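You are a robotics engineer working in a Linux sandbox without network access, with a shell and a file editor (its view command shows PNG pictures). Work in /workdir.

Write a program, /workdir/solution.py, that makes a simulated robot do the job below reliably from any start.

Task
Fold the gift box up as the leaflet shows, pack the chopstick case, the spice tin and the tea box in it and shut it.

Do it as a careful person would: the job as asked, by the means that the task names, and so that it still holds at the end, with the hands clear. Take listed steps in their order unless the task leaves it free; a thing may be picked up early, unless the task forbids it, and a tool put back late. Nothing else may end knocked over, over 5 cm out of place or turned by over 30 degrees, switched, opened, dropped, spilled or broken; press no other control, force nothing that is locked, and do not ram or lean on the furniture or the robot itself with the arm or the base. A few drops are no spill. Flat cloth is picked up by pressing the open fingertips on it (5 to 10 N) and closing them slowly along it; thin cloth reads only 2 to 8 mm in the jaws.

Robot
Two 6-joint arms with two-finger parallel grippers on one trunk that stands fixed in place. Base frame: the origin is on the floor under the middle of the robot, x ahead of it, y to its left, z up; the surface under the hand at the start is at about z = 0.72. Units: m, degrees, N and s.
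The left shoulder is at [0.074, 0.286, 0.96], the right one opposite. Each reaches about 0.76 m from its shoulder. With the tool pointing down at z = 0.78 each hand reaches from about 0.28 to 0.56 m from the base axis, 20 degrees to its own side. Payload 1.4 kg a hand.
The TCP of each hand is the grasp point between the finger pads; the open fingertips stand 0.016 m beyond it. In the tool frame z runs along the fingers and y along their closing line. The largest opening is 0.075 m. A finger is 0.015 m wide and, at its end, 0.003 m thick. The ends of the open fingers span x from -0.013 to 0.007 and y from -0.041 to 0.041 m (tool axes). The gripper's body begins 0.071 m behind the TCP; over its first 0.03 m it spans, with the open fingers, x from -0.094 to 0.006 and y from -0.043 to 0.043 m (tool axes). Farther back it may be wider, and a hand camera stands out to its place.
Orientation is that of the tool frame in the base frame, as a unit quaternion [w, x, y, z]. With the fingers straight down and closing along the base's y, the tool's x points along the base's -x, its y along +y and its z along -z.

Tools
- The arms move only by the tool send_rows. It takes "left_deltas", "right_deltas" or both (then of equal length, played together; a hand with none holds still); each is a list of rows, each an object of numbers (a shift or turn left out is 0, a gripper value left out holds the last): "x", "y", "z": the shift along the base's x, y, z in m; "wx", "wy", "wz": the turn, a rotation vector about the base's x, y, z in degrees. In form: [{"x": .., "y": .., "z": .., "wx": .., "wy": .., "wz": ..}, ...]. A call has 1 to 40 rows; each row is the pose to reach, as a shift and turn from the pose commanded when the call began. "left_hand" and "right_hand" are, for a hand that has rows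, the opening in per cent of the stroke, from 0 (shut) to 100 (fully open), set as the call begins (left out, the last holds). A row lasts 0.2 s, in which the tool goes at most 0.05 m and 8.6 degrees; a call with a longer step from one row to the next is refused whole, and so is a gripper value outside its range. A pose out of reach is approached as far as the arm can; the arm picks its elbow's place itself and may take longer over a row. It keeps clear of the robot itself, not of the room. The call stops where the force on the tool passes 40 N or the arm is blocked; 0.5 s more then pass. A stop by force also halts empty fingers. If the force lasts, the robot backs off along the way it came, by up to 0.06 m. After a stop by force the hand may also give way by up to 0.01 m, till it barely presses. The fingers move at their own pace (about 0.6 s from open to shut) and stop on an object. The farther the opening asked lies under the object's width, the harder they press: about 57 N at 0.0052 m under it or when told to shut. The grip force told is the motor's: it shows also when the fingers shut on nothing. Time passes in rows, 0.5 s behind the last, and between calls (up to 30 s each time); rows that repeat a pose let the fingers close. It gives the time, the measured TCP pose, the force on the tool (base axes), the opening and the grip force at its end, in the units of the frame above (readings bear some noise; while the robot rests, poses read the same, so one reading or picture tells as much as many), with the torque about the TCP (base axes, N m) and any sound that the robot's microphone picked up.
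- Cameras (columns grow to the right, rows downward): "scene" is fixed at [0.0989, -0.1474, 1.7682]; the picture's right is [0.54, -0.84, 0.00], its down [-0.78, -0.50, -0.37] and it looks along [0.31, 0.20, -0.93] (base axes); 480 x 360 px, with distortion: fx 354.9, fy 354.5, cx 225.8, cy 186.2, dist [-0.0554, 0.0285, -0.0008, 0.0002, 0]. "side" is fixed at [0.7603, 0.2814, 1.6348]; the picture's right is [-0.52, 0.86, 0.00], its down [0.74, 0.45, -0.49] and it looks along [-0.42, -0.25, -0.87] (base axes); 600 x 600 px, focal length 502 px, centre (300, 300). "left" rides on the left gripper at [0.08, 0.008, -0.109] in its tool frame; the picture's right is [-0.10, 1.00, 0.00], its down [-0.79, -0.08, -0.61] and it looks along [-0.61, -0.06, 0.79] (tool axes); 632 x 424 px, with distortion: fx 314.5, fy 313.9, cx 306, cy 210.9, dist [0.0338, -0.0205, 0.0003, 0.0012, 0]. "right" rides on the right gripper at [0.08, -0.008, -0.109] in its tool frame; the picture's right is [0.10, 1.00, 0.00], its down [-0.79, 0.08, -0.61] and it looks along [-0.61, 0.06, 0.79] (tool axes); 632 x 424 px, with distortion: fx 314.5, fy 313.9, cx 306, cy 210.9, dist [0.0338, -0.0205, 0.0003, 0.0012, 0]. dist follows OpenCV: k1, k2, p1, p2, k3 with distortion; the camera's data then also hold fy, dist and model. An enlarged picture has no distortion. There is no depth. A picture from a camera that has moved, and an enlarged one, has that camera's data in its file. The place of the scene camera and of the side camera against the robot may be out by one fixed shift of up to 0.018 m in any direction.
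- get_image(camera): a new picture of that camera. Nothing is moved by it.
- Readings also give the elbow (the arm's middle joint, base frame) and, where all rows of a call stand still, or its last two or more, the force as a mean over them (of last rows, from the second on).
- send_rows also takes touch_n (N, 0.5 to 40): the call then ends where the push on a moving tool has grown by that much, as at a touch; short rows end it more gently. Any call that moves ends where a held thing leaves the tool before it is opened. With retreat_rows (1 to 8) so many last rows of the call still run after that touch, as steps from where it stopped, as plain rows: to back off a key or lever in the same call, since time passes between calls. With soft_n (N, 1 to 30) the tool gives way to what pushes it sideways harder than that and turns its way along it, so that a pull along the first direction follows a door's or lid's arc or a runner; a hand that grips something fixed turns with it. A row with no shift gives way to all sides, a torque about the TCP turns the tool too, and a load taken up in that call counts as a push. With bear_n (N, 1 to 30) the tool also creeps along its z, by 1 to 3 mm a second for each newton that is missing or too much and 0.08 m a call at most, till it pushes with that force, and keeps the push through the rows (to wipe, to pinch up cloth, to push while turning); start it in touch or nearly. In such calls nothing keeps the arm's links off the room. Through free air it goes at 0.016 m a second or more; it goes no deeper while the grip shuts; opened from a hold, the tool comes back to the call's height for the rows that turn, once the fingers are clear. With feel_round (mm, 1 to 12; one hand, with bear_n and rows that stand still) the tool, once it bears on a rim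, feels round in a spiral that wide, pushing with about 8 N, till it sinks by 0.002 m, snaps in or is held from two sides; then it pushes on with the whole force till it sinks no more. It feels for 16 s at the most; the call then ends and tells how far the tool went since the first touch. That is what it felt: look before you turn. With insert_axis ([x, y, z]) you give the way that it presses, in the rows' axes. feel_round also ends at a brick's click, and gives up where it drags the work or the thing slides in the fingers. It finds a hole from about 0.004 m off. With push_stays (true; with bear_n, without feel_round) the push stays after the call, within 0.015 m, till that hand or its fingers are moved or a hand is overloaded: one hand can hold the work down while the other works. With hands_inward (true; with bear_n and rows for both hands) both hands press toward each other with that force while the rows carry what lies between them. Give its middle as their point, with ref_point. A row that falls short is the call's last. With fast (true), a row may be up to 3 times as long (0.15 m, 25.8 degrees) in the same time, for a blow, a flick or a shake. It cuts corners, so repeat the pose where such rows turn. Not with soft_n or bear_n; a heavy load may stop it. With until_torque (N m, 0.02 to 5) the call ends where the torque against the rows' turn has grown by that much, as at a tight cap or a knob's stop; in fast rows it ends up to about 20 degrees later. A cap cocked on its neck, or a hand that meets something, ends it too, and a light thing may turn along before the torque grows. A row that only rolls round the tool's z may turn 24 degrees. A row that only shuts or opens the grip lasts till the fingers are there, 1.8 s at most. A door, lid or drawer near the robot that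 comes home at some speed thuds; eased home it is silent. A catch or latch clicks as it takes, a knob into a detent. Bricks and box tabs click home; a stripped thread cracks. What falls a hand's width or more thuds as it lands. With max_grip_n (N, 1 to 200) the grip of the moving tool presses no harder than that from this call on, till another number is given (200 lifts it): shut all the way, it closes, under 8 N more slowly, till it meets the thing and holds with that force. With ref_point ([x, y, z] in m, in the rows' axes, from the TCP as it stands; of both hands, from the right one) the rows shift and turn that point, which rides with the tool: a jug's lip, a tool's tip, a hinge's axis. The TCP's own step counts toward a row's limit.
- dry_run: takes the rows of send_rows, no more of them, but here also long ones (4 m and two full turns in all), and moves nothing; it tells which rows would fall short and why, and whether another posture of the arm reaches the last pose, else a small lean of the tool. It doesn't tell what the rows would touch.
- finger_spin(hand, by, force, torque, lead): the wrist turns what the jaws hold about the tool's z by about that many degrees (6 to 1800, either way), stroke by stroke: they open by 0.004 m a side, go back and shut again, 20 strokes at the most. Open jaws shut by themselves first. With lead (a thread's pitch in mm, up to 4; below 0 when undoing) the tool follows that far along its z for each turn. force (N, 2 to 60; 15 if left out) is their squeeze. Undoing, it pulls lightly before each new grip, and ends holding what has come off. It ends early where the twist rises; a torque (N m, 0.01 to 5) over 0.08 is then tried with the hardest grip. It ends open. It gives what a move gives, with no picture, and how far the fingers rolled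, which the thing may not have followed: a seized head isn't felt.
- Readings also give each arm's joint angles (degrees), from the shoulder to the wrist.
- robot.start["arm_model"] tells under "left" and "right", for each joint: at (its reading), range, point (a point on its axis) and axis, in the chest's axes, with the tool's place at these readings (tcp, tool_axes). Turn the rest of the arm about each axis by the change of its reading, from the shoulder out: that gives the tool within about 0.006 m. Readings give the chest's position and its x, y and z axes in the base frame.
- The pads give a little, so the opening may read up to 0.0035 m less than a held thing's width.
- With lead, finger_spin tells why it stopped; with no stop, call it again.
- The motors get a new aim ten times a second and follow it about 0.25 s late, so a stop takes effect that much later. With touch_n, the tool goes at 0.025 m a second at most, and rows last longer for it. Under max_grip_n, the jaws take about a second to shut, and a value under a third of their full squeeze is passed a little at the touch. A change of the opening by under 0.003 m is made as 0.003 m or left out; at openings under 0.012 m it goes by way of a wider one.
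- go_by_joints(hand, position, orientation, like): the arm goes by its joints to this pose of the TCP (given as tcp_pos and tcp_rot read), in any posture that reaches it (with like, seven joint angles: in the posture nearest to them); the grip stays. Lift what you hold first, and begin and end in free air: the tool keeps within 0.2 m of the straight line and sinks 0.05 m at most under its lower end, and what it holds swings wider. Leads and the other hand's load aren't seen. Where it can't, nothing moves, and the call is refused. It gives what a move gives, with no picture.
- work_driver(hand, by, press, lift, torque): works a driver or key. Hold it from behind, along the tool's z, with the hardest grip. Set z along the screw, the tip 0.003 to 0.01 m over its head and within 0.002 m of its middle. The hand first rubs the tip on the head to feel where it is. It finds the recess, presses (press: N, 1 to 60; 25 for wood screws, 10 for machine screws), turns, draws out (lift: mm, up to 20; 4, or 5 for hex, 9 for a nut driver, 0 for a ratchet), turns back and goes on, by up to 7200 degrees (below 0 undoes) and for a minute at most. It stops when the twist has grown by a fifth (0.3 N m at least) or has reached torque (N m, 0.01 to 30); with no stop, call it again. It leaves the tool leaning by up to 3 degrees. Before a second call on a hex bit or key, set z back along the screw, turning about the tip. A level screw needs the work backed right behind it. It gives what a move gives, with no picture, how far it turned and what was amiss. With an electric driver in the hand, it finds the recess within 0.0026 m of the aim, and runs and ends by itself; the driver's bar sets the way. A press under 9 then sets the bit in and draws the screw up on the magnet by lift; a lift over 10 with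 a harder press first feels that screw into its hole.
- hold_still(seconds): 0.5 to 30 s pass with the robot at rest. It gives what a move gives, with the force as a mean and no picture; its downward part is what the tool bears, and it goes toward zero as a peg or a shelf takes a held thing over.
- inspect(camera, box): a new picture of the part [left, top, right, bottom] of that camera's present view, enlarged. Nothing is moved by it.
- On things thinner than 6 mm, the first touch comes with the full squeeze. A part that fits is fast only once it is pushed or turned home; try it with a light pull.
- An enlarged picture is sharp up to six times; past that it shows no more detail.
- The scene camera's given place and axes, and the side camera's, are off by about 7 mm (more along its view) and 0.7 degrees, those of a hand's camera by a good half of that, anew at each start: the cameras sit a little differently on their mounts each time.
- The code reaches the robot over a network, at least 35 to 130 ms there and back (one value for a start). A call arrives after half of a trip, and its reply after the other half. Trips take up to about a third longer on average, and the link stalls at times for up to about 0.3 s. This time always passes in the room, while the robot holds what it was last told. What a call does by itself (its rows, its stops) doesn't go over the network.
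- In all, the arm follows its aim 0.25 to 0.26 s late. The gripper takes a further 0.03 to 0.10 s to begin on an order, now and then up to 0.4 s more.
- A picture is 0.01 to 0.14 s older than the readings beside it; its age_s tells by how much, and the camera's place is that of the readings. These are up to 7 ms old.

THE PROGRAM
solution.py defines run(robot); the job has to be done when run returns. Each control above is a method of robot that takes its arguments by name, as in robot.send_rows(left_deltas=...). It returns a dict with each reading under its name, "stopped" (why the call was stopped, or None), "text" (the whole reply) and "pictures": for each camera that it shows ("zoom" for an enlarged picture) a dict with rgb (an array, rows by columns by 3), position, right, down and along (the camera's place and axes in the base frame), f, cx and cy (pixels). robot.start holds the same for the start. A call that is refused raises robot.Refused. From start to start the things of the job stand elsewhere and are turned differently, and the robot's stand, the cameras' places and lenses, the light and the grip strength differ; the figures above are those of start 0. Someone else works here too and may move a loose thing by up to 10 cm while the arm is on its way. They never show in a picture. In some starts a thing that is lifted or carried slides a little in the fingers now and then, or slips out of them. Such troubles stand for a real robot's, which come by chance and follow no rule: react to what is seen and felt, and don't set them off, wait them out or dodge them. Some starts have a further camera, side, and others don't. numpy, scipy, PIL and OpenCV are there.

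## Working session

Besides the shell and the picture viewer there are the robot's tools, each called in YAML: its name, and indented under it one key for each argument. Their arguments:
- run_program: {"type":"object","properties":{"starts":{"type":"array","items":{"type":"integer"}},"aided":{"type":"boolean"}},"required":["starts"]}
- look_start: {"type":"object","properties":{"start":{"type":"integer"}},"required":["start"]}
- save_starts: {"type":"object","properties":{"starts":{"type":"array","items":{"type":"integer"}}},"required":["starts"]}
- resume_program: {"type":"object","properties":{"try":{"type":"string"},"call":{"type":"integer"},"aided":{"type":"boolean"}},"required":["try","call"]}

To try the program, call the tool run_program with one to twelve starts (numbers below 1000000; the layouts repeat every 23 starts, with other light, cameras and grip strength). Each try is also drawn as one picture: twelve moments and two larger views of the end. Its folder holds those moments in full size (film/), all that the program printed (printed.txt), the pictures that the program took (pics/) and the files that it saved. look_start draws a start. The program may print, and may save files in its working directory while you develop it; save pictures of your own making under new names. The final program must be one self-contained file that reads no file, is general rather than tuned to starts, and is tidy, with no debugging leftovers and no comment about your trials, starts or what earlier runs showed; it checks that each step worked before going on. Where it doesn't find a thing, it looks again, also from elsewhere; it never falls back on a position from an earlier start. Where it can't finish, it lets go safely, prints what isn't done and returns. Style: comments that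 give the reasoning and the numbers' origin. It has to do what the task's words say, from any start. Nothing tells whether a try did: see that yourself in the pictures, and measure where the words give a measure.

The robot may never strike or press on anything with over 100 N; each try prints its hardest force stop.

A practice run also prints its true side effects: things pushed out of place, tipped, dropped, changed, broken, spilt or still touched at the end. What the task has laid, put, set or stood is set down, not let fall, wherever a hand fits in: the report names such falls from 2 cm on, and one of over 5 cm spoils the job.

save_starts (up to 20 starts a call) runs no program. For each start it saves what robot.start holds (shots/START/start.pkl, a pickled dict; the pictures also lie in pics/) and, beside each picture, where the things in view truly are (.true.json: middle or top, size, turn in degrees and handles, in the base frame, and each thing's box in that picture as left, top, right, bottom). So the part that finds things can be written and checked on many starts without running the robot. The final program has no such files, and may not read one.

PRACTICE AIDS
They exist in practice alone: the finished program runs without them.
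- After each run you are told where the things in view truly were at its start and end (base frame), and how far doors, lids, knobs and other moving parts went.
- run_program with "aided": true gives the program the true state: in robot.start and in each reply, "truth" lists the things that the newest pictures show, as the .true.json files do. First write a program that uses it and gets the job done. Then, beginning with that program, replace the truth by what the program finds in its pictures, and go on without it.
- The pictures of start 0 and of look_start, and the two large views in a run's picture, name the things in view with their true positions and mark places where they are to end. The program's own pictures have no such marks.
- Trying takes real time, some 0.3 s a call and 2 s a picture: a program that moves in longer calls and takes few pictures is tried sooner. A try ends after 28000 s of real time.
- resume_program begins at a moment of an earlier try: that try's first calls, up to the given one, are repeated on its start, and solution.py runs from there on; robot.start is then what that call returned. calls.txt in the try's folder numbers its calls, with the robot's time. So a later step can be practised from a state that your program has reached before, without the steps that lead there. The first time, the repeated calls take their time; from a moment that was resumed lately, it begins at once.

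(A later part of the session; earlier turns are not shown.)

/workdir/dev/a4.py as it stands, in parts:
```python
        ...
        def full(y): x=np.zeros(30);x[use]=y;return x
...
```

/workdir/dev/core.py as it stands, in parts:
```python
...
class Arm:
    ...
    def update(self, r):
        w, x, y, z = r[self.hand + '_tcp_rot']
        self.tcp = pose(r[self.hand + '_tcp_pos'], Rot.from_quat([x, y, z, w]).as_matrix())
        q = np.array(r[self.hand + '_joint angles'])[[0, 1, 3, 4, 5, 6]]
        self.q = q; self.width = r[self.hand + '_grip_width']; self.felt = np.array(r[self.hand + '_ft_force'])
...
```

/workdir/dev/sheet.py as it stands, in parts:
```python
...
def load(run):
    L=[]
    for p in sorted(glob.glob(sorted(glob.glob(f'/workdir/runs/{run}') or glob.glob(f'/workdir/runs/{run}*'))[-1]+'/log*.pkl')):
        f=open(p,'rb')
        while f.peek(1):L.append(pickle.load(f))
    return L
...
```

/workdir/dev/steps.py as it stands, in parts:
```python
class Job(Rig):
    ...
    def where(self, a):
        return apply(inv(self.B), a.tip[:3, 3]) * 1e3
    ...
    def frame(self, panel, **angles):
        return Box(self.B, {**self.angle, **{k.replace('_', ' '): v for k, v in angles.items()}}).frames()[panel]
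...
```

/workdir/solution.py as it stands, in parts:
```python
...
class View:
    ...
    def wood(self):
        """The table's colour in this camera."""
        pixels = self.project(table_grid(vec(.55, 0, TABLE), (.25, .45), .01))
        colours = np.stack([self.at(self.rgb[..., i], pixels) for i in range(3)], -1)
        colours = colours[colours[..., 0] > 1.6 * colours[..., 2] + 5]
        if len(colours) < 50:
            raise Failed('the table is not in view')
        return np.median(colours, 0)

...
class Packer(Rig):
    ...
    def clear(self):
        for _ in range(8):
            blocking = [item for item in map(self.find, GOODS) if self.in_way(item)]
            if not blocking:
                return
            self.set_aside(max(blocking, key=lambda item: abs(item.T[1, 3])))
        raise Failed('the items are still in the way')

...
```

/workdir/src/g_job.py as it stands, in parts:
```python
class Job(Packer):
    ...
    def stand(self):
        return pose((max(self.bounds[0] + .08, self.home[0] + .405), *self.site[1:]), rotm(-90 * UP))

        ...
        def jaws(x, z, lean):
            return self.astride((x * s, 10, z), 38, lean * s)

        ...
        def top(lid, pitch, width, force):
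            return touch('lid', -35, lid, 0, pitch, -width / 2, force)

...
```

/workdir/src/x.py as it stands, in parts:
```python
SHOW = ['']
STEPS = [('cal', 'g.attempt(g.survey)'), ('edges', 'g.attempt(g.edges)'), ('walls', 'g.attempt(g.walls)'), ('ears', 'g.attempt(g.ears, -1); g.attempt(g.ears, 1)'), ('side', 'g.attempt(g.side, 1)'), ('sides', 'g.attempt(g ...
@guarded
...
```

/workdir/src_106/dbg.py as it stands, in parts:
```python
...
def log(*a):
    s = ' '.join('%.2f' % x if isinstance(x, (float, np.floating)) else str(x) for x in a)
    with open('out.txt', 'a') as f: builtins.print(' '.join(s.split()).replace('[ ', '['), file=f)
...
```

```bash
cd /workdir; cp -r src src_108; cat > src/a_geometry.py <<'E'
"""Fold the gift box, pack the chopstick case, the spice tin and the tea box in it, and shut it.

The leaflet's order is: front and back wall up, the four ears in, each side wall up and rolled over its ears till
its two tabs click, then the lid's wings and tuck flap, and the lid down. The items go in once the walls are locked.

Three things shape the program:
* The hands lie some mm and up to 6 degrees from where they are read, and the scene camera up to 18 mm. So the flat
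  box, whose outline is known, serves as a target that brings both arms and the cameras into one frame.
* The joints are soft and the force readings are mostly friction. So a force is not felt for: it is set, by
  commanding each joint beyond its place by torque over stiffness.
* A crease keeps only about half of its fold. So each panel is folded far past the angle at which it is to stand.

Units are m, degrees, N and s; numbers that go through mm() or Job.at() are mm. A pose is a 4 x 4 matrix. The box's
frame has its origin under the middle of its base, x along its length, y toward the lid and z up.
"""
import contextlib
import copy
import heapq
import itertools
import re

import cv2
import numpy as np
from scipy import ndimage
from scipy.optimize import least_squares
from scipy.spatial import ConvexHull, cKDTree
from scipy.spatial.transform import Rotation

rad, deg, norm = np.radians, np.degrees, np.linalg.norm
UP = np.array([0, 0, 1.])
TABLE = .72    # height of the table top, from the robot's description
STROKE = .075  # largest opening of the jaws, likewise


class Failed(Exception):
    """A step did not work."""


# ---------------------------------------------------------------------------------------------------------- geometry

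def vec(*v):
    """A vector; coordinates that are left out are 0."""
    return np.array(v + (0,) * (3 - len(v)), float)


def mm(*v):
    return vec(*v) / 1e3


def unit(v):
    return np.asarray(v, float) / (norm(v, axis=-1, keepdims=True) + 1e-12)


def cos_sin(degrees):
    return np.cos(rad(degrees)), np.sin(rad(degrees))


def rotm(degrees):
    """The matrix of a rotation vector."""
    return cv2.Rodrigues(rad(np.asarray(degrees, float)))[0]


def rotv(R):
    """The rotation vector of a matrix or pose."""
    return deg(Rotation.from_matrix(R[:3, :3]).as_rotvec())


def axes(z, x):
    """The rotation with this z axis whose x axis comes nearest to x."""
    z = unit(z)
    x = unit(x - z * np.dot(x, z))
    return np.column_stack([x, np.cross(z, x), z])


def pose(p, R=np.eye(3)):
    T = np.eye(4)
    T[:3, :3], T[:3, 3] = R, p
    return T


def turn(point, axis, degrees):
    """The motion that turns about an axis through a point."""
    R = rotm(np.multiply(axis, degrees))
    return pose(point - R @ point, R)


def inv(T):
    return pose(-T[:3, :3].T @ T[:3, 3], T[:3, :3].T)


def apply(T, p):
    return np.asarray(p, float) @ T[:3, :3].T + T[:3, 3]


def blend(A, B, t):
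    """The pose at the share t of the way from A to B."""
    return pose(A[:3, 3] + t * (B - A)[:3, 3], rotm(t * rotv(B @ inv(A))) @ A[:3, :3])


def gap(A, B):
    """Distance and angle between two poses."""
    return norm((A - B)[:3, 3]), norm(rotv(A @ inv(B)))


def raised(T, height):
    return pose(height * UP) @ T


E
cat > src/b_shapes.py <<'E'
# ------------------------------------------------------------------------------------------------ the things' shapes

def mirrored(half):
    """An outline from its right half."""
    return half + [(-x, y) for x, y in half[::-1] if x]


SIDE = {-1: 'left', 1: 'right'}
ENDS = 'front', 'back'

# The box's cutting pattern in mm, measured on the flat card. For each panel: the panel that it hangs on, the way
# that it points from that hinge, and its outline.
PANELS = {
    'base': (None, (0, 0), mirrored([(90.7, -56), (90.7, 56)])),
    'front wall': ('base', (0, -1), mirrored([(0, -107), (5, -108.2), (9, -111.7), (11, -117.6), (88.4, -117.6),
                                              (88.4, -56)])),
    'back wall': ('base', (0, 1), mirrored([(88.4, 56), (88.4, 117.9)])),
    'lid': ('back wall', (0, 1), mirrored([(82.6, 117.9), (82.6, 227.6)])),
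    'tuck flap': ('lid', (0, 1), mirrored([(78.6, 227.6), (78.6, 261), (76.9, 269.3), (72.2, 276.4), (65, 281.1),
                                           (56.6, 282.8)]))}
PANELS.update({
    f'{side} {name}': (parent, (s, 0), [(s * x, y) for x, y in outline][::s])
    for s, side in SIDE.items() for name, parent, outline in (
        ('front ear', 'front wall',
         [(88.4, -115.8), (116, -114), (140, -100.3), (140, -63), (137, -58.7), (88.4, -58.5)]),
        ('back ear', 'back wall', [(88.4, 58.5), (137, 58.7), (140, 63), (140, 100.3), (116, 114), (88.4, 115.8)]),
        ('outer wall', 'base', [(90.7, -56.3), (152.7, -56.6), (152.7, 56.6), (90.7, 56.3)]),
        ('wall top', f'{side} outer wall', [(152.7, -53.7), (157.6, -53.7), (157.6, 53.7), (152.7, 53.7)]),
        ('inner wall', f'{side} wall top', [(157.6, -53.7), (218, -50.5), (218, 50.5), (157.6, 53.7)]),
        ('lid wing', 'lid', [(82.6, 119.5), (95, 122.3), (102.8, 126.4), (109.6, 131.5), (117.5, 139.4),
                             (124.6, 148.3), (131, 157), (136, 166), (136, 203), (82.6, 222)]))})
CARD = 1.6  # the card's thickness in mm

# Length, width and height of the items in mm. They are red, yellow and green.
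GOODS = {'chopstick case': (130, 28, 17), 'spice tin': (70, 44, 18), 'tea box': (80, 46, 18)}


class Solid:
    """Flat panels joined by hinges. T is its pose, None until it has been seen; angle tells how each is folded."""

    def __init__(self, name, panels, thick, angle):
        self.name, self.panels, self.thick = name, panels, thick / 1e3
        self.T, self.angle = None, dict.fromkeys(panels, angle)
        self.points, self.share, self.information = 0, 0, None  # how well it was seen, as told by fit()
        outlines = [np.array(outline) / 1e3 for _, _, outline in panels.values()]
        self.corners = [np.c_[outline, [self.thick / 2] * len(outline)] for outline in outlines]
        self.hulls = [ConvexHull(outline).equations for outline in outlines]
        # Points every 4 mm along the edges are for seeing it, points every 10 mm on the faces for keeping clear.
        rim, skin = [], []
        for k, corners in enumerate(self.corners):
            for a, b in zip(corners, np.roll(corners, -1, 0)):
                n = int(norm(b - a) / .004)
                rim += [(k, a + (b - a) * (i + .5) / n, np.cross(unit(b - a), UP)) for i in range(n)]
            xs, ys, zs = [np.linspace(c.min(), c.max(), int(np.ptp(c) / .01) + 2) for c in corners.T]
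            skin += [(k, (x, y, zs[0])) for x in xs for y in ys]
        self.rim, self.skin = ([np.array(column) for column in zip(*rows)] for rows in (rim, skin))
        # An edge with no panel beyond it is a cut. Unlike a crease, it shows the card's pale core.
        beyond = self.rim[1] + .0005 * self.rim[2]
        self.cut = ~np.any([self.within(hull, beyond) for hull in self.hulls], 0)

    @staticmethod
    def within(hull, points):
        return (points[:, :2] @ hull[:, :2].T + hull[:, 2]).max(1) < 0

    def posed(self, T=None, angles=()):
        """A copy with another pose, other hinge angles or both."""
        other = copy.copy(self)
        other.T, other.angle = self.T if T is None else T, {**self.angle, **dict(angles)}
        return other

    def frames(self):
        """For each panel, the pose that takes it from the flat pattern to its place."""
        frames = {}
        for name, (parent, out, outline) in self.panels.items():
            hinge = mm(*out) * min(np.dot(outline, out)) + self.thick / 2 * UP
            frames[name] = frames.get(parent, self.T) @ turn(hinge, (out[1], -out[0], 0), self.angle[name])
        return frames

    def place(self, panels, points):
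        """Where points of the pattern are, given the number of each one's panel."""
        F = np.array(list(self.frames().values()))[panels]
        return np.einsum('nij,nj->ni', F[:, :3, :3], points) + F[:, :3, 3]

    def cloud(self):
        return self.place(*self.skin)

    def hit(self, eye, rays):
        """How far along each ray, in its own lengths, the first panel is met."""
        first = np.full(len(rays), np.inf)
        for F, hull in zip(self.frames().values(), self.hulls):
            origin, way = apply(inv(F), eye), rays @ F[:3, :3]
            t = (self.thick / 2 - origin[2]) / (way[:, 2] + 1e-12)
            first = np.where((t > 0) & (t < first) & self.within(hull, origin + t[:, None] * way), t, first)
        return first


class Item(Solid):
    """A block: a top face with four sides folded down from it. T lies in the middle of the top."""

    def __init__(self, name):
        x, y, h = np.multiply(GOODS[name], (.5, .5, 1))
        panels = {'top': (None, (0, 0), mirrored([(x, -y), (x, y)]))}
        for s in (-1, 1):
            panels['end', s] = ('top', (s, 0), s * np.array([(x, -y), (x + h, -y), (x + h, y), (x, y)]))
            panels['flank', s] = ('top', (0, s), s * np.array(mirrored([(x, y), (x, y + h)])))
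        super().__init__(name, panels, 0, -90)
        self.length, self.width, self.height = mm(*GOODS[name])


E
cat > src/c_vision.py <<'E'
# ------------------------------------------------------------------------------------------------------------ seeing

class View:
    """A picture and the pose T of its camera (x right, y down, z along). clear is 0 where an arm is in the way."""

    def __init__(self, picture):
        self.rgb = cv2.GaussianBlur(picture['rgb'].astype('f4'), (0, 0), .8)  # takes out the grain
        self.size = np.array(self.rgb.shape[1::-1])
        self.T = pose(picture['position'], axes(picture['along'], picture['right']))
        self.f = np.array([picture['f'], picture.get('fy', picture['f'])])
        self.centre = np.array([picture['cx'], picture['cy']]) - .5  # array indices count from a pixel's middle
        self.dist = np.asarray(picture.get('dist', np.zeros(5)), float)
        self.clear = np.ones(self.rgb.shape[:2], 'f4')
        self.warmth = self.tint = self.red = None

    def project(self, points, T=None):
        """OpenCV's lens model, capped so that points far outside the picture don't fold back into it."""
        X = apply(inv(self.T if T is None else T), points)
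        x, y = (X[..., i] / np.maximum(X[..., 2], 1e-3) for i in (0, 1))
        r = np.minimum(x * x + y * y, 2)
        k1, k2, p1, p2, _ = self.dist
        k, xy = 1 + k1 * r + k2 * r * r, np.clip(2 * x * y, -2, 2)
        return self.centre + self.f * np.stack([x * k + p1 * xy + p2 * (r + 2 * np.minimum(x * x, 2)),
                                                y * k + p2 * xy + p1 * (r + 2 * np.minimum(y * y, 2))], -1)

    def rays(self, pixels):
        flat = cv2.undistortPoints(((pixels - self.centre) / self.f).reshape(-1, 1, 2), np.eye(3), self.dist)
        return unit(np.c_[flat[:, 0], np.ones(len(flat))]) @ self.T[:3, :3].T

    @staticmethod
    def at(image, pixels):
        """The image's values between pixels; 0 outside it."""
        return ndimage.map_coordinates(image, [pixels[..., 1], pixels[..., 0]], order=1, output='f4')

    def wood(self):
        """The table's colour in this camera: the median of what is clearly redder than blue in front of the robot."""
        pixels = self.project(table_grid(vec(.55, 0, TABLE), (.25, .45), .01))
        colours = np.stack([self.at(self.rgb[..., i], pixels) for i in range(3)], -1)
        colours = colours[colours[..., 0] > 1.6 * colours[..., 2] + 5]
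        if len(colours) < 50:
            raise Failed('the table is not in view')
        return np.median(colours, 0)

    def balance(self, wood):
        """Take out the camera's brightness and cast by giving the wood its usual colour, and make three maps.

        warmth is below 0 on the blue card, .25 on the tea box, .45 on wood and over .5 on the tin. tint is 0 both on
        wood and on grey, so glare keeps its sign: below -.06 on the case, over .03 on the tin and the tea box. Being
        ratios, neither minds shadow. red is linear in the light, so a blurred edge lies where it is steepest.
        """
        r, g, b = cv2.split((self.rgb * (1, .67, .37) / wood).astype('f4'))
        self.warmth = (r - b) / (r + b + .05)
        self.tint = (g - .476 * r - .524 * b) / (r + g + b + .15)
        self.red = r - .5 * b

    def hide(self, centres, radii):
        """Mark what an arm's spheres cover."""
        ring = np.transpose(cos_sin(np.arange(0, 360, 30)))
        for centre, radius in zip(centres, radii):
            if apply(inv(self.T), centre)[2] > radius + .015:
                across = axes(centre - self.T[:3, 3], self.T[:3, 0])[:, :2]
                outline = self.project(centre + radius * ring @ across.T)
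                cv2.fillPoly(self.clear, [np.clip(outline, -9999, 9999).astype('i4')], 0)

    def colour(self, thing):
        """From 1, where a pixel has this thing's colour (see balance), to -1, where it surely has not."""
        if not isinstance(thing, Item):
            return np.interp(self.warmth, (-.15, .02, .15, .3), (1, 0, 0, -1))
        if thing.name == 'chopstick case':
            level = np.where(self.warmth > .1, np.interp(self.tint, (-.09, -.02), (1, -1)), -1)
        else:
            own = (-1, -.3, -.3, 1) if thing.name == 'spice tin' else (1, 1, 1, -.3)
            level = np.minimum(np.interp(self.tint + .1 * np.maximum(self.warmth - .6, 0), (.01, .045), (-1, 1)),
                               np.interp(self.warmth, (.1, .15, .415, .425), own))
        # Closing by 5 mm fills in the lettering on the labels.
        stroke = 2 * round(.0025 * self.f[0] / norm((self.T - thing.T)[:3, 3])) + 1
        return cv2.morphologyEx(level, cv2.MORPH_CLOSE, np.ones((stroke, stroke)))

    def find_edges(self, thing, pixels, normals, outline, reach):
        """Along each normal, within reach: how many pixels off the thing's colour ends, and whether it does.

        The lines are sampled every half pixel. Colours are compared 3 pixels to either side, beyond the blur.
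        """
        steps = np.arange(-reach - 3, reach + 3.1, .5)
        lines = pixels[:, None] + steps[:, None] * normals[:, None]
        if isinstance(thing, Item):
            level = -self.at(self.colour(thing), lines)
            valid = (level[:, :-12] < .2) & (level[:, 12:] > .5)
        else:
            # Beyond the outline lies wood. A cut in front of more card is only a thin pale line.
            level, warmth = self.at(self.red, lines), self.at(self.warmth, lines)
            inner, outer = warmth[:, :-12], warmth[:, 12:]
            valid = (inner < 0) & np.where(outline[:, None], outer > .15, warmth[:, 8:-4] > inner + .05)
        # Take the steepest rise, the nearer the better, and place it by a parabola through three samples.
        slope, steps = level[:, 7:-5] - level[:, 5:-7], steps[6:-6]
        peak = slope >= ndimage.maximum_filter1d(slope, 3, mode='constant', cval=np.inf)
        score = slope * (valid & peak) * (1 - .5 * (steps / reach) ** 2)
        best = np.clip(score.argmax(1), 1, len(steps) - 2)
        a, b, c = (slope[np.arange(len(best)), best + i] for i in (-1, 0, 1))
        return steps[best] + np.clip((a - c) / np.minimum(a - 2 * b + c, -1e-9), -2, 2) / 4, score.max(1) > .006

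    def edges(self, thing, screen=None):
        """The edge points of thing that neither it, an arm nor the solid screen hides.

        Gives for each its panel, its place in the pattern, its pixel, its normal and whether it is on the outline.
        """
        (panels, points, outward), eye = thing.rim, self.T[:3, 3]
        P = thing.place(panels, points)
        out, face = ((thing.place(panels, points + d) - P) for d in (outward, UP))
        facing, front = ((unit(eye - P) * d).sum(1) for d in (out, face))
        pixels = self.project(P)
        along = unit(self.project(P + 1e-3 * np.cross(face, out)) - pixels)
        normals = along[:, ::-1] * (-1, 1) * np.sign(front)[:, None]
        inner = P - .0015 * out - eye
        seen = (thing.hit(eye, inner) > 1 - 1e-6) & (self.at(self.clear, pixels) > .99) & (abs(front) > .05)
        if screen:
            seen &= screen.hit(eye, P + .003 * (out + UP) - eye) > 1
        # On the outline, rays just beyond the edge and 2 mm farther out both miss the thing.
        outline = np.isinf(thing.hit(eye, self.rays(pixels + 1.5 * normals))) & np.isinf(
            thing.hit(eye, self.rays(pixels + (3 + .002 * self.f[0] / norm(inner, axis=1))[:, None] * normals)))
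        use = seen & (outline | thing.cut & (facing > .3) & (thing.thick > 0))
        # The blue ends at the face that is turned to the camera, half a card's thickness off the panel's middle.
        points = points + np.outer(np.sign(front) * ~(outline & (facing > 0)), thing.thick / 2 * UP)
        panels, points = panels[use], points[use]
        return panels, points, self.project(thing.place(panels, points)), normals[use], outline[use]


def table_grid(centre, half, step):
    """A level grid of points that reaches half[0] along x and half[1] along y to either side of centre."""
    x, y = (np.arange(-round(h / step), round(h / step) + 1) * step for h in half)
    return centre + np.stack(np.meshgrid(x, y, 0, indexing='ij'), -1)[:, :, 0]


def search(views, thing, half, yaws, step=.003, screen=None):
    """Slide and turn thing over the table to where it covers most of its colour. Gives it and that mean colour.

    Each picture and the thing's silhouette are cast on a level plane, where sliding is a plain correlation.
    """
    centre = thing.T[:3, 3]
    faces = [apply(F, corners) for F, corners in zip(thing.frames().values(), thing.corners)]
    size = round(1.2 * norm(np.vstack(faces) - centre, axis=1).max() / step) + 4
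    grid = table_grid(centre, np.add(half, size * step), step)
    maps = [view.at(view.colour(thing) * view.clear, view.project(grid)) for view in views]
    for view, seen in zip(views, maps):
        if screen:
            seen *= screen.hit(view.T[:3, 3], grid.reshape(-1, 3) - view.T[:3, 3]).reshape(seen.shape) > 1
    best = -np.inf, None
    for yaw in yaws:
        spin, total = turn(centre, UP, yaw), 0
        for view, seen in zip(views, maps):
            eye, shadow = view.T[:3, 3], np.zeros((2 * size + 1,) * 2, 'f4')
            for face in faces:
                rays = apply(spin, face) - eye
                cast = eye - centre + rays * (centre[2] - eye[2]) / np.minimum(rays[:, 2:], -.01)
                cv2.fillPoly(shadow, [np.round(cast[:, 1::-1] / step + size).astype('i4')], 1)
            total = total + cv2.matchTemplate(seen, shadow, cv2.TM_CCORR) / shadow.sum()
        i, j = np.unravel_index(total.argmax(), total.shape)
        if total[i, j] > best[0]:
            best = total[i, j], pose(grid[i + size, j + size] - centre) @ spin @ thing.T
    return thing.posed(best[1]), best[0]


def scan(views, box, ranges):
    """The box with those of the guessed hinge angles that the pictures bear out best.

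    Edge points that show count for a guess, less .4 for each that should, so that neither hiding an edge nor showing
    many pays. So does each 5 mm cell of card that the guess covers, and each cell of wood counts against it.
    """
    cards = [view.colour(box) * view.clear / (.005 * view.f[0] / norm((view.T - box.T)[:3, 3])) ** 2 for view in views]

    def agreement(other):
        total = 0
        for view, card in zip(views, cards):
            _, _, pixels, normals, outline = view.edges(other)
            offset, found = view.find_edges(other, pixels, normals, outline, 4)
            shadow = np.zeros_like(view.clear)
            for F, corners in zip(other.frames().values(), other.corners):
                cv2.fillPoly(shadow, [view.project(apply(F, corners)).round().astype('i4')], 1)
            total += found @ (1 - (offset / 6) ** 2) - .4 * outline.sum() + (shadow * card).sum()
        return total

    guesses = (dict(zip(ranges, angles)) for angles in itertools.product(*ranges.values()))
    return max(box, *(box.posed(angles=angles) for angles in guesses), key=agreement)


def fit(views, thing, reaches, loose=(.02, .02, 0, 0, 0, 10), hinges=(), camera=(0,) * 6, screen=None):
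    """Pull the model's edges onto those in the pictures, looking ever fewer pixels (reaches) to either side.

    loose and camera tell by how much the thing and the camera may be off, as a shift and a turn; 0 holds that
    coordinate. The named hinges may be off by some 5 degrees. The model that comes back tells how many edge points
    lie within 2 pixels, their share of its outline, and the information matrix of what was free.
    """
    spread = np.r_[camera, loose, [5] * len(hinges)]
    free, mounts = np.flatnonzero(spread), [view.T for view in views]

    def model(x):
        d = np.zeros(len(spread))
        d[free] = x * spread[free]
        angles = {name: thing.angle[name] + change for name, change in zip(hinges, d[12:])}
        return thing.posed(thing.T @ pose(d[6:9], rotm(d[9:12])), angles), pose(d[:3], rotm(d[3:6]))

    x = np.zeros(len(free))
    for reach in reaches:
        now, nudge = model(x)
        probes = [model(x + 1e-3 * e) for e in np.eye(len(x))]
        rows = []
        for view, mount in zip(views, mounts):
            view.T = mount @ nudge
            panels, points, pixels, normals, outline = view.edges(now, screen)
            J = np.stack([((view.project(other.place(panels, points), mount @ shift) - pixels) * normals).sum(1)
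                          for other, shift in probes], 1) * 1e3
            rows.append((J, outline, *view.find_edges(now, pixels, normals, outline, reach)))
        J, outline, offset, found = map(np.concatenate, zip(*rows))
        # Reweighted least squares. The prior counts tenfold, as the errors of neighbouring points go together.
        change, noise = 0 * x, max(reach / 4, .7)
        for _ in range(8):
            weight = found / noise ** 2 / (1 + ((offset - J @ change) / noise) ** 2) ** (1 if reach > 12 else 2)
            information = J.T @ (J * weight[:, None])
            change = np.linalg.solve(information + 10 * np.eye(len(x)), J.T @ (weight * offset) - 10 * x)
        x = x + change
    now, nudge = model(x)
    for view, mount in zip(views, mounts):
        view.T = mount @ nudge
    good = found & (abs(offset - J @ change) < 2)
    now.points, now.share = good.sum(), good[outline].sum() / max(outline.sum(), 1)
    now.information = information / np.outer(spread[free], spread[free])
    return now


def table_bounds(view):
    """Least x, least y and greatest y of the table top, which stands square to the robot.

    An edge is a line along most of which the wood gives way to something a fifth darker: the floor. Where none
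    shows, the table is trusted only as far as wood is seen.
    """
    grid = table_grid(vec(.4, 0, TABLE), (.32, .85), .004)
    pixels = view.project(grid)
    light = np.log(np.maximum(view.at(view.red, pixels), 0) + .05)
    usable = view.at(view.clear, pixels) > .99
    wood = usable & (view.at(view.warmth, pixels) > .3)
    x, y = grid[:, 0, 0], grid[0, :, 1]
    bounds = []
    for axis, way, allowed, band in ((0, 3, x < .42, abs(y) < .4), (1, 3, y < -.3, x > .36), (1, -3, y > .3, x > .36)):
        valid = np.roll(wood, -way, axis) & np.roll(usable, way, axis)
        drop = valid & (np.roll(light, -way, axis) - np.roll(light, way, axis) > .25)
        count, hits = (np.compress(band, m, 1 - axis).sum(1 - axis) for m in (valid, drop))
        share = ndimage.uniform_filter1d(hits / (count + 10), 5) * allowed
        places = (x, y)[axis]
        seen = places[count > 10]
        bounds.append(places[share.argmax()] if share.max() > .5 else seen.min() if way > 0 else seen.max())
    return bounds


E
cat > src/d_arm.py <<'E'
# ----------------------------------------------------------------------------------------------------------- one arm

class Chain:
    """Kinematics of one arm, from the robot's arm_model. Of the seven joints listed there, the third is fixed."""
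    LIVE = [0, 1, 3, 4, 5, 6]

    def __init__(self, start, hand):
        model, chest = start['arm_model'][hand], np.array(start['chest position'])
        self.at, self.range, self.point, self.axis = (
            np.array(model[key], float)[self.LIVE] for key in ('at', 'range', 'point', 'axis'))
        self.point, self.axis = self.point + chest, unit(self.axis)
        self.range[2, 0] = 18  # with less bend the elbow is all but straight, and may flip
        x, _, z = np.array(model['tool_axes'])
        self.tool = pose(model['tcp'] + chest, axes(z, x))

    def links(self, q):
        """The TCP's pose, and a point on and the direction of each joint's axis."""
        T, points, directions = np.eye(4), [], []
        for point, axis, angle in zip(self.point, self.axis, q - self.at):
            points.append(apply(T, point))
            directions.append(T[:3, :3] @ axis)
            T = T @ turn(point, axis, angle)
        return T @ self.tool, np.array(points), np.array(directions)

    def jacobian(self, q):
        T, points, directions = self.links(q)
        return T, np.vstack([np.cross(directions, T[:3, 3] - points).T, directions.T])

    def solve(self, goal, q, zero):
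        """The joints for a pose, by damped least squares from q on, and what is left to go (a radian as 0.2 m).

        zero shifts the joints' ranges; a joint that runs into its limit is taken out of the step.
        """
        scale, (low, high) = np.array([1, 1, 1, .2, .2, .2]), self.range.T + zero
        for _ in range(40):
            T, J = self.jacobian(q)
            error = np.r_[(goal - T)[:3, 3], rad(rotv(goal @ inv(T)))] * scale
            if norm(error) < 2e-4:
                break
            J = J * scale[:, None]
            for _ in range(2):
                step = deg(J.T @ np.linalg.solve(J @ J.T + 1e-4 * np.eye(6), error))
                J = J * np.where(step > 0, q < high, q > low)
            if abs(step).max() < .005:
                break
            q = np.clip(q + step * min(1, 25 / abs(step).max()), low, high)
        return q, norm(error)


TIP = pose(.016 * UP)  # hand poses are those of the fingertips, which stand 16 mm beyond the TCP

# The joints of this type of arm, from shoulder to wrist. The first four rows are identified from how a joint's
# reading trails its command, the last two from how the hand's camera moves against the readings.
STIFF = rad([80, 80, 80, 15, 10, 10])           # N m for each degree between command and reading
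RUB = np.array([.4, .62, .62, .8, .8, 1])       # degrees by which friction holds a joint back,
RUB_LOAD = np.array([0, .09, .08, .3, 1.1, 0])  # and so many more for each N m of weight on it
SAG = np.array([0, -.2, -.12, -.08, 0, 0])      # degrees of command that make up for a steady droop
FLEX = np.array([0, .065, .03, .45, .9, 0])     # degrees for each N m that it bends unseen by the reading
LASH = np.array([.18, .09, .03, .05, .1, .11])  # half its backlash in degrees

SWEEP = np.array([1, 1, .8, .6, .5, .75])  # weighs a degree of each joint by how much of the arm it swings


class Arm:
    """One arm; s is 1 for the right and -1 for the left.

    q holds the joints as read, goal the joints as wanted, and sent the TCP pose last commanded. way tells in which
    sense each joint last moved, force the force and torque that the hand is set to exert. load is the item in the
    jaws, posed in the fingertips' frame, and source the hand's pose where it was taken.
    """
    # cal holds the errors of the six joints' zeros, then of the arm's base and of the camera's mount, each as a shift
    # in mm and a turn. The spreads follow the tolerances in the robot's description; the base pitches under the arm.
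    GUESS = np.array([0.] * 6 + [0, 0, 0, 0, -.9, 0] + [0] * 6)
    SPREAD = np.array([1, 1, 1, 4, 3, 3] + [20, 20, 15, .4, .4, 1] + [3, 3, 4, .4, .4, .4])

    def __init__(self, start, s):
        self.s, self.hand = s, SIDE[s]
        self.chain = Chain(start, self.hand)
        self.cal, self.sights = self.GUESS.copy(), []
        self.way, self.force = np.zeros(6), np.zeros(6)
        self.read(start)
        self.sent, self.goal = self.tcp, self.q
        self.mount = inv(self.tcp @ TIP) @ View(start['pictures'][self.hand]).T
        # Parked, the hand waits beside its shoulder, clear of the work and of the scene camera's view of it.
        self.park = pose((.25, -.5 * s, .93), axes((.2, .25 * s, -1), vec(-.8, -s)))
        self.load = self.source = None

    def read(self, reply):
        w, x, y, z = reply[self.hand + '_tcp_rot']
        self.tcp = pose(reply[self.hand + '_tcp_pos'], Rotation.from_quat([x, y, z, w]).as_matrix())
        self.q = np.array(reply[self.hand + '_joint angles'])[Chain.LIVE]
        self.width = reply[self.hand + '_grip_width']

    def weight(self, q):
        """Gravity's torque on each joint. The links' masses are estimates; FLEX and RUB_LOAD are scaled to them."""
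        T, P, A = self.chain.links(q)
        centres = np.array([P[0], (P[1] + P[2]) / 2, (P[2] + P[3]) / 2, P[4], P[5], apply(T, mm(-35, 0, -85))])
        masses = np.array([0, 1.3, .9, .45, .35, .6])
        lever = np.array([masses[j:] @ (centres[j:] - P[j]) for j in range(6)])
        return 9.81 * (lever[:, 0] * A[:, 1] - lever[:, 1] * A[:, 0])

    @property
    def base(self):
        """The pose that takes the arm's own frame to the common one."""
        return pose(self.cal[6:9] / 1e3) @ turn(self.chain.point[0], self.cal[9:12], 1)

    @property
    def eye(self):
        """The camera's pose in the fingertips' frame."""
        return self.mount @ pose(self.cal[12:15] / 1e3, rotm(self.cal[15:]))

    def tip_at(self, q, way=0):
        """Where the fingertips truly are when the joints read q."""
        return self.base @ self.chain.links(q + self.cal[:6] + FLEX * self.weight(q) - LASH * way)[0] @ TIP

    @property
    def tip(self):
        return self.tip_at(self.q, self.way)

    @property
    def wanted(self):
        return self.tip_at(self.goal)

    @property
    def parked(self):
        return gap(self.wanted, self.park)[0] < .01

    @property
    def laden(self):
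        """Whether the load is still in the jaws. The pads give by up to 3.5 mm, so 6 mm less means that it is gone."""
        return self.load is not None and self.width > self.load.width - .006

    def outward(self, point):
        """The level line from the arm's base to a point."""
        return (point - apply(self.base, self.chain.point[0])) * (1, 1, 0)

    def solve(self, T, near=(35, 45, 80, 50, 90, 0)):
        """The inverse of tip_at, and its error. near picks the posture: unless given, elbow up and hand down."""
        zero = self.cal[:6]
        q, error = self.chain.solve(inv(self.base) @ T @ inv(TIP), near + zero, zero)
        return q - zero - FLEX * self.weight(q), error

    def room(self, T):
        """Degrees to the nearest joint limit at this pose; -1 if it is out of reach."""
        q, error = self.solve(T)
        return -1 if error > 1e-3 else min((q - self.chain.range[:, 0]).min(), (self.chain.range[:, 1] - q).min())

    def spheres(self, q, width):
        """Centres and radii of spheres that cover the arm; the first twelve are the fingers.

        The hand's (x, y, z, radius in mm from the fingertips) follow the gripper's given sizes and its outline: two
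        triangular fingers, the body, its motor, and the camera on its stalk.
        """
        T, P, A = self.chain.links(q + self.cal[:6])
        w = width * 500
        jaw = [(-2, w + 1, -7, 8), (-9, w + 2, -24, 14), (-8, w + 6, -48, 15), (-36, w + 6, -50, 16),
               (-55, w + 8, -66, 18), (-12, w + 8, -68, 18)] + [(x, 25 + w / 2, -88, 22) for x in (-14, -44, -74)]
        hand = np.array([(x, s * y, z, r) for x, y, z, r in jaw for s in (-1, 1)]
                        + [(-14, 0, -88, 22), (-44, 0, -120, 32), (-44, 0, -160, 34), (85, 0, -132, 26)]
                        + [(x, 0, -138, 14) for x in (5, 30, 55)]) / 1e3
        motor = A[4] * np.sign(A[4] @ np.cross(P[4] - P[3], np.cross(UP, P[3] - P[0])))  # sticks out of the wrist
        links = np.vstack([np.linspace(P[4] + .06 * motor, P[4], 3), (P[3] + P[4]) / 2,
                           np.linspace(P[3], P[2], 6), np.linspace(P[2], P[1], 6)[1:4]])
        return (np.vstack([apply(self.base @ T @ TIP, hand[:, :3]), apply(self.base, links)]),
                np.r_[hand[:, 3], [.04] * len(links)])

    def calibrate(self):
        """Fit the arm's errors to its sights of the flat box. Gives each sight's misfit in standard deviations."""
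        def misfit(cal):
            self.cal = cal
            errors, base, eye = [(cal - self.GUESS) / self.SPREAD], self.base, TIP @ self.eye
            for q, T, weights in self.sights:
                E = inv(T) @ base @ self.chain.links(q + cal[:6])[0] @ eye
                e = weights @ np.r_[E[:3, 3], rotv(E)]
                errors.append(e / (1 + e @ e / 30) ** .25)  # so that one false sight can't spoil the rest
            return np.concatenate(errors)

        best = least_squares(misfit, self.cal, method='lm', xtol=1e-4, ftol=1e-4).x
        return norm(misfit(best)[18:].reshape(-1, 6), axis=1)


E
```

```text
(no output)
```

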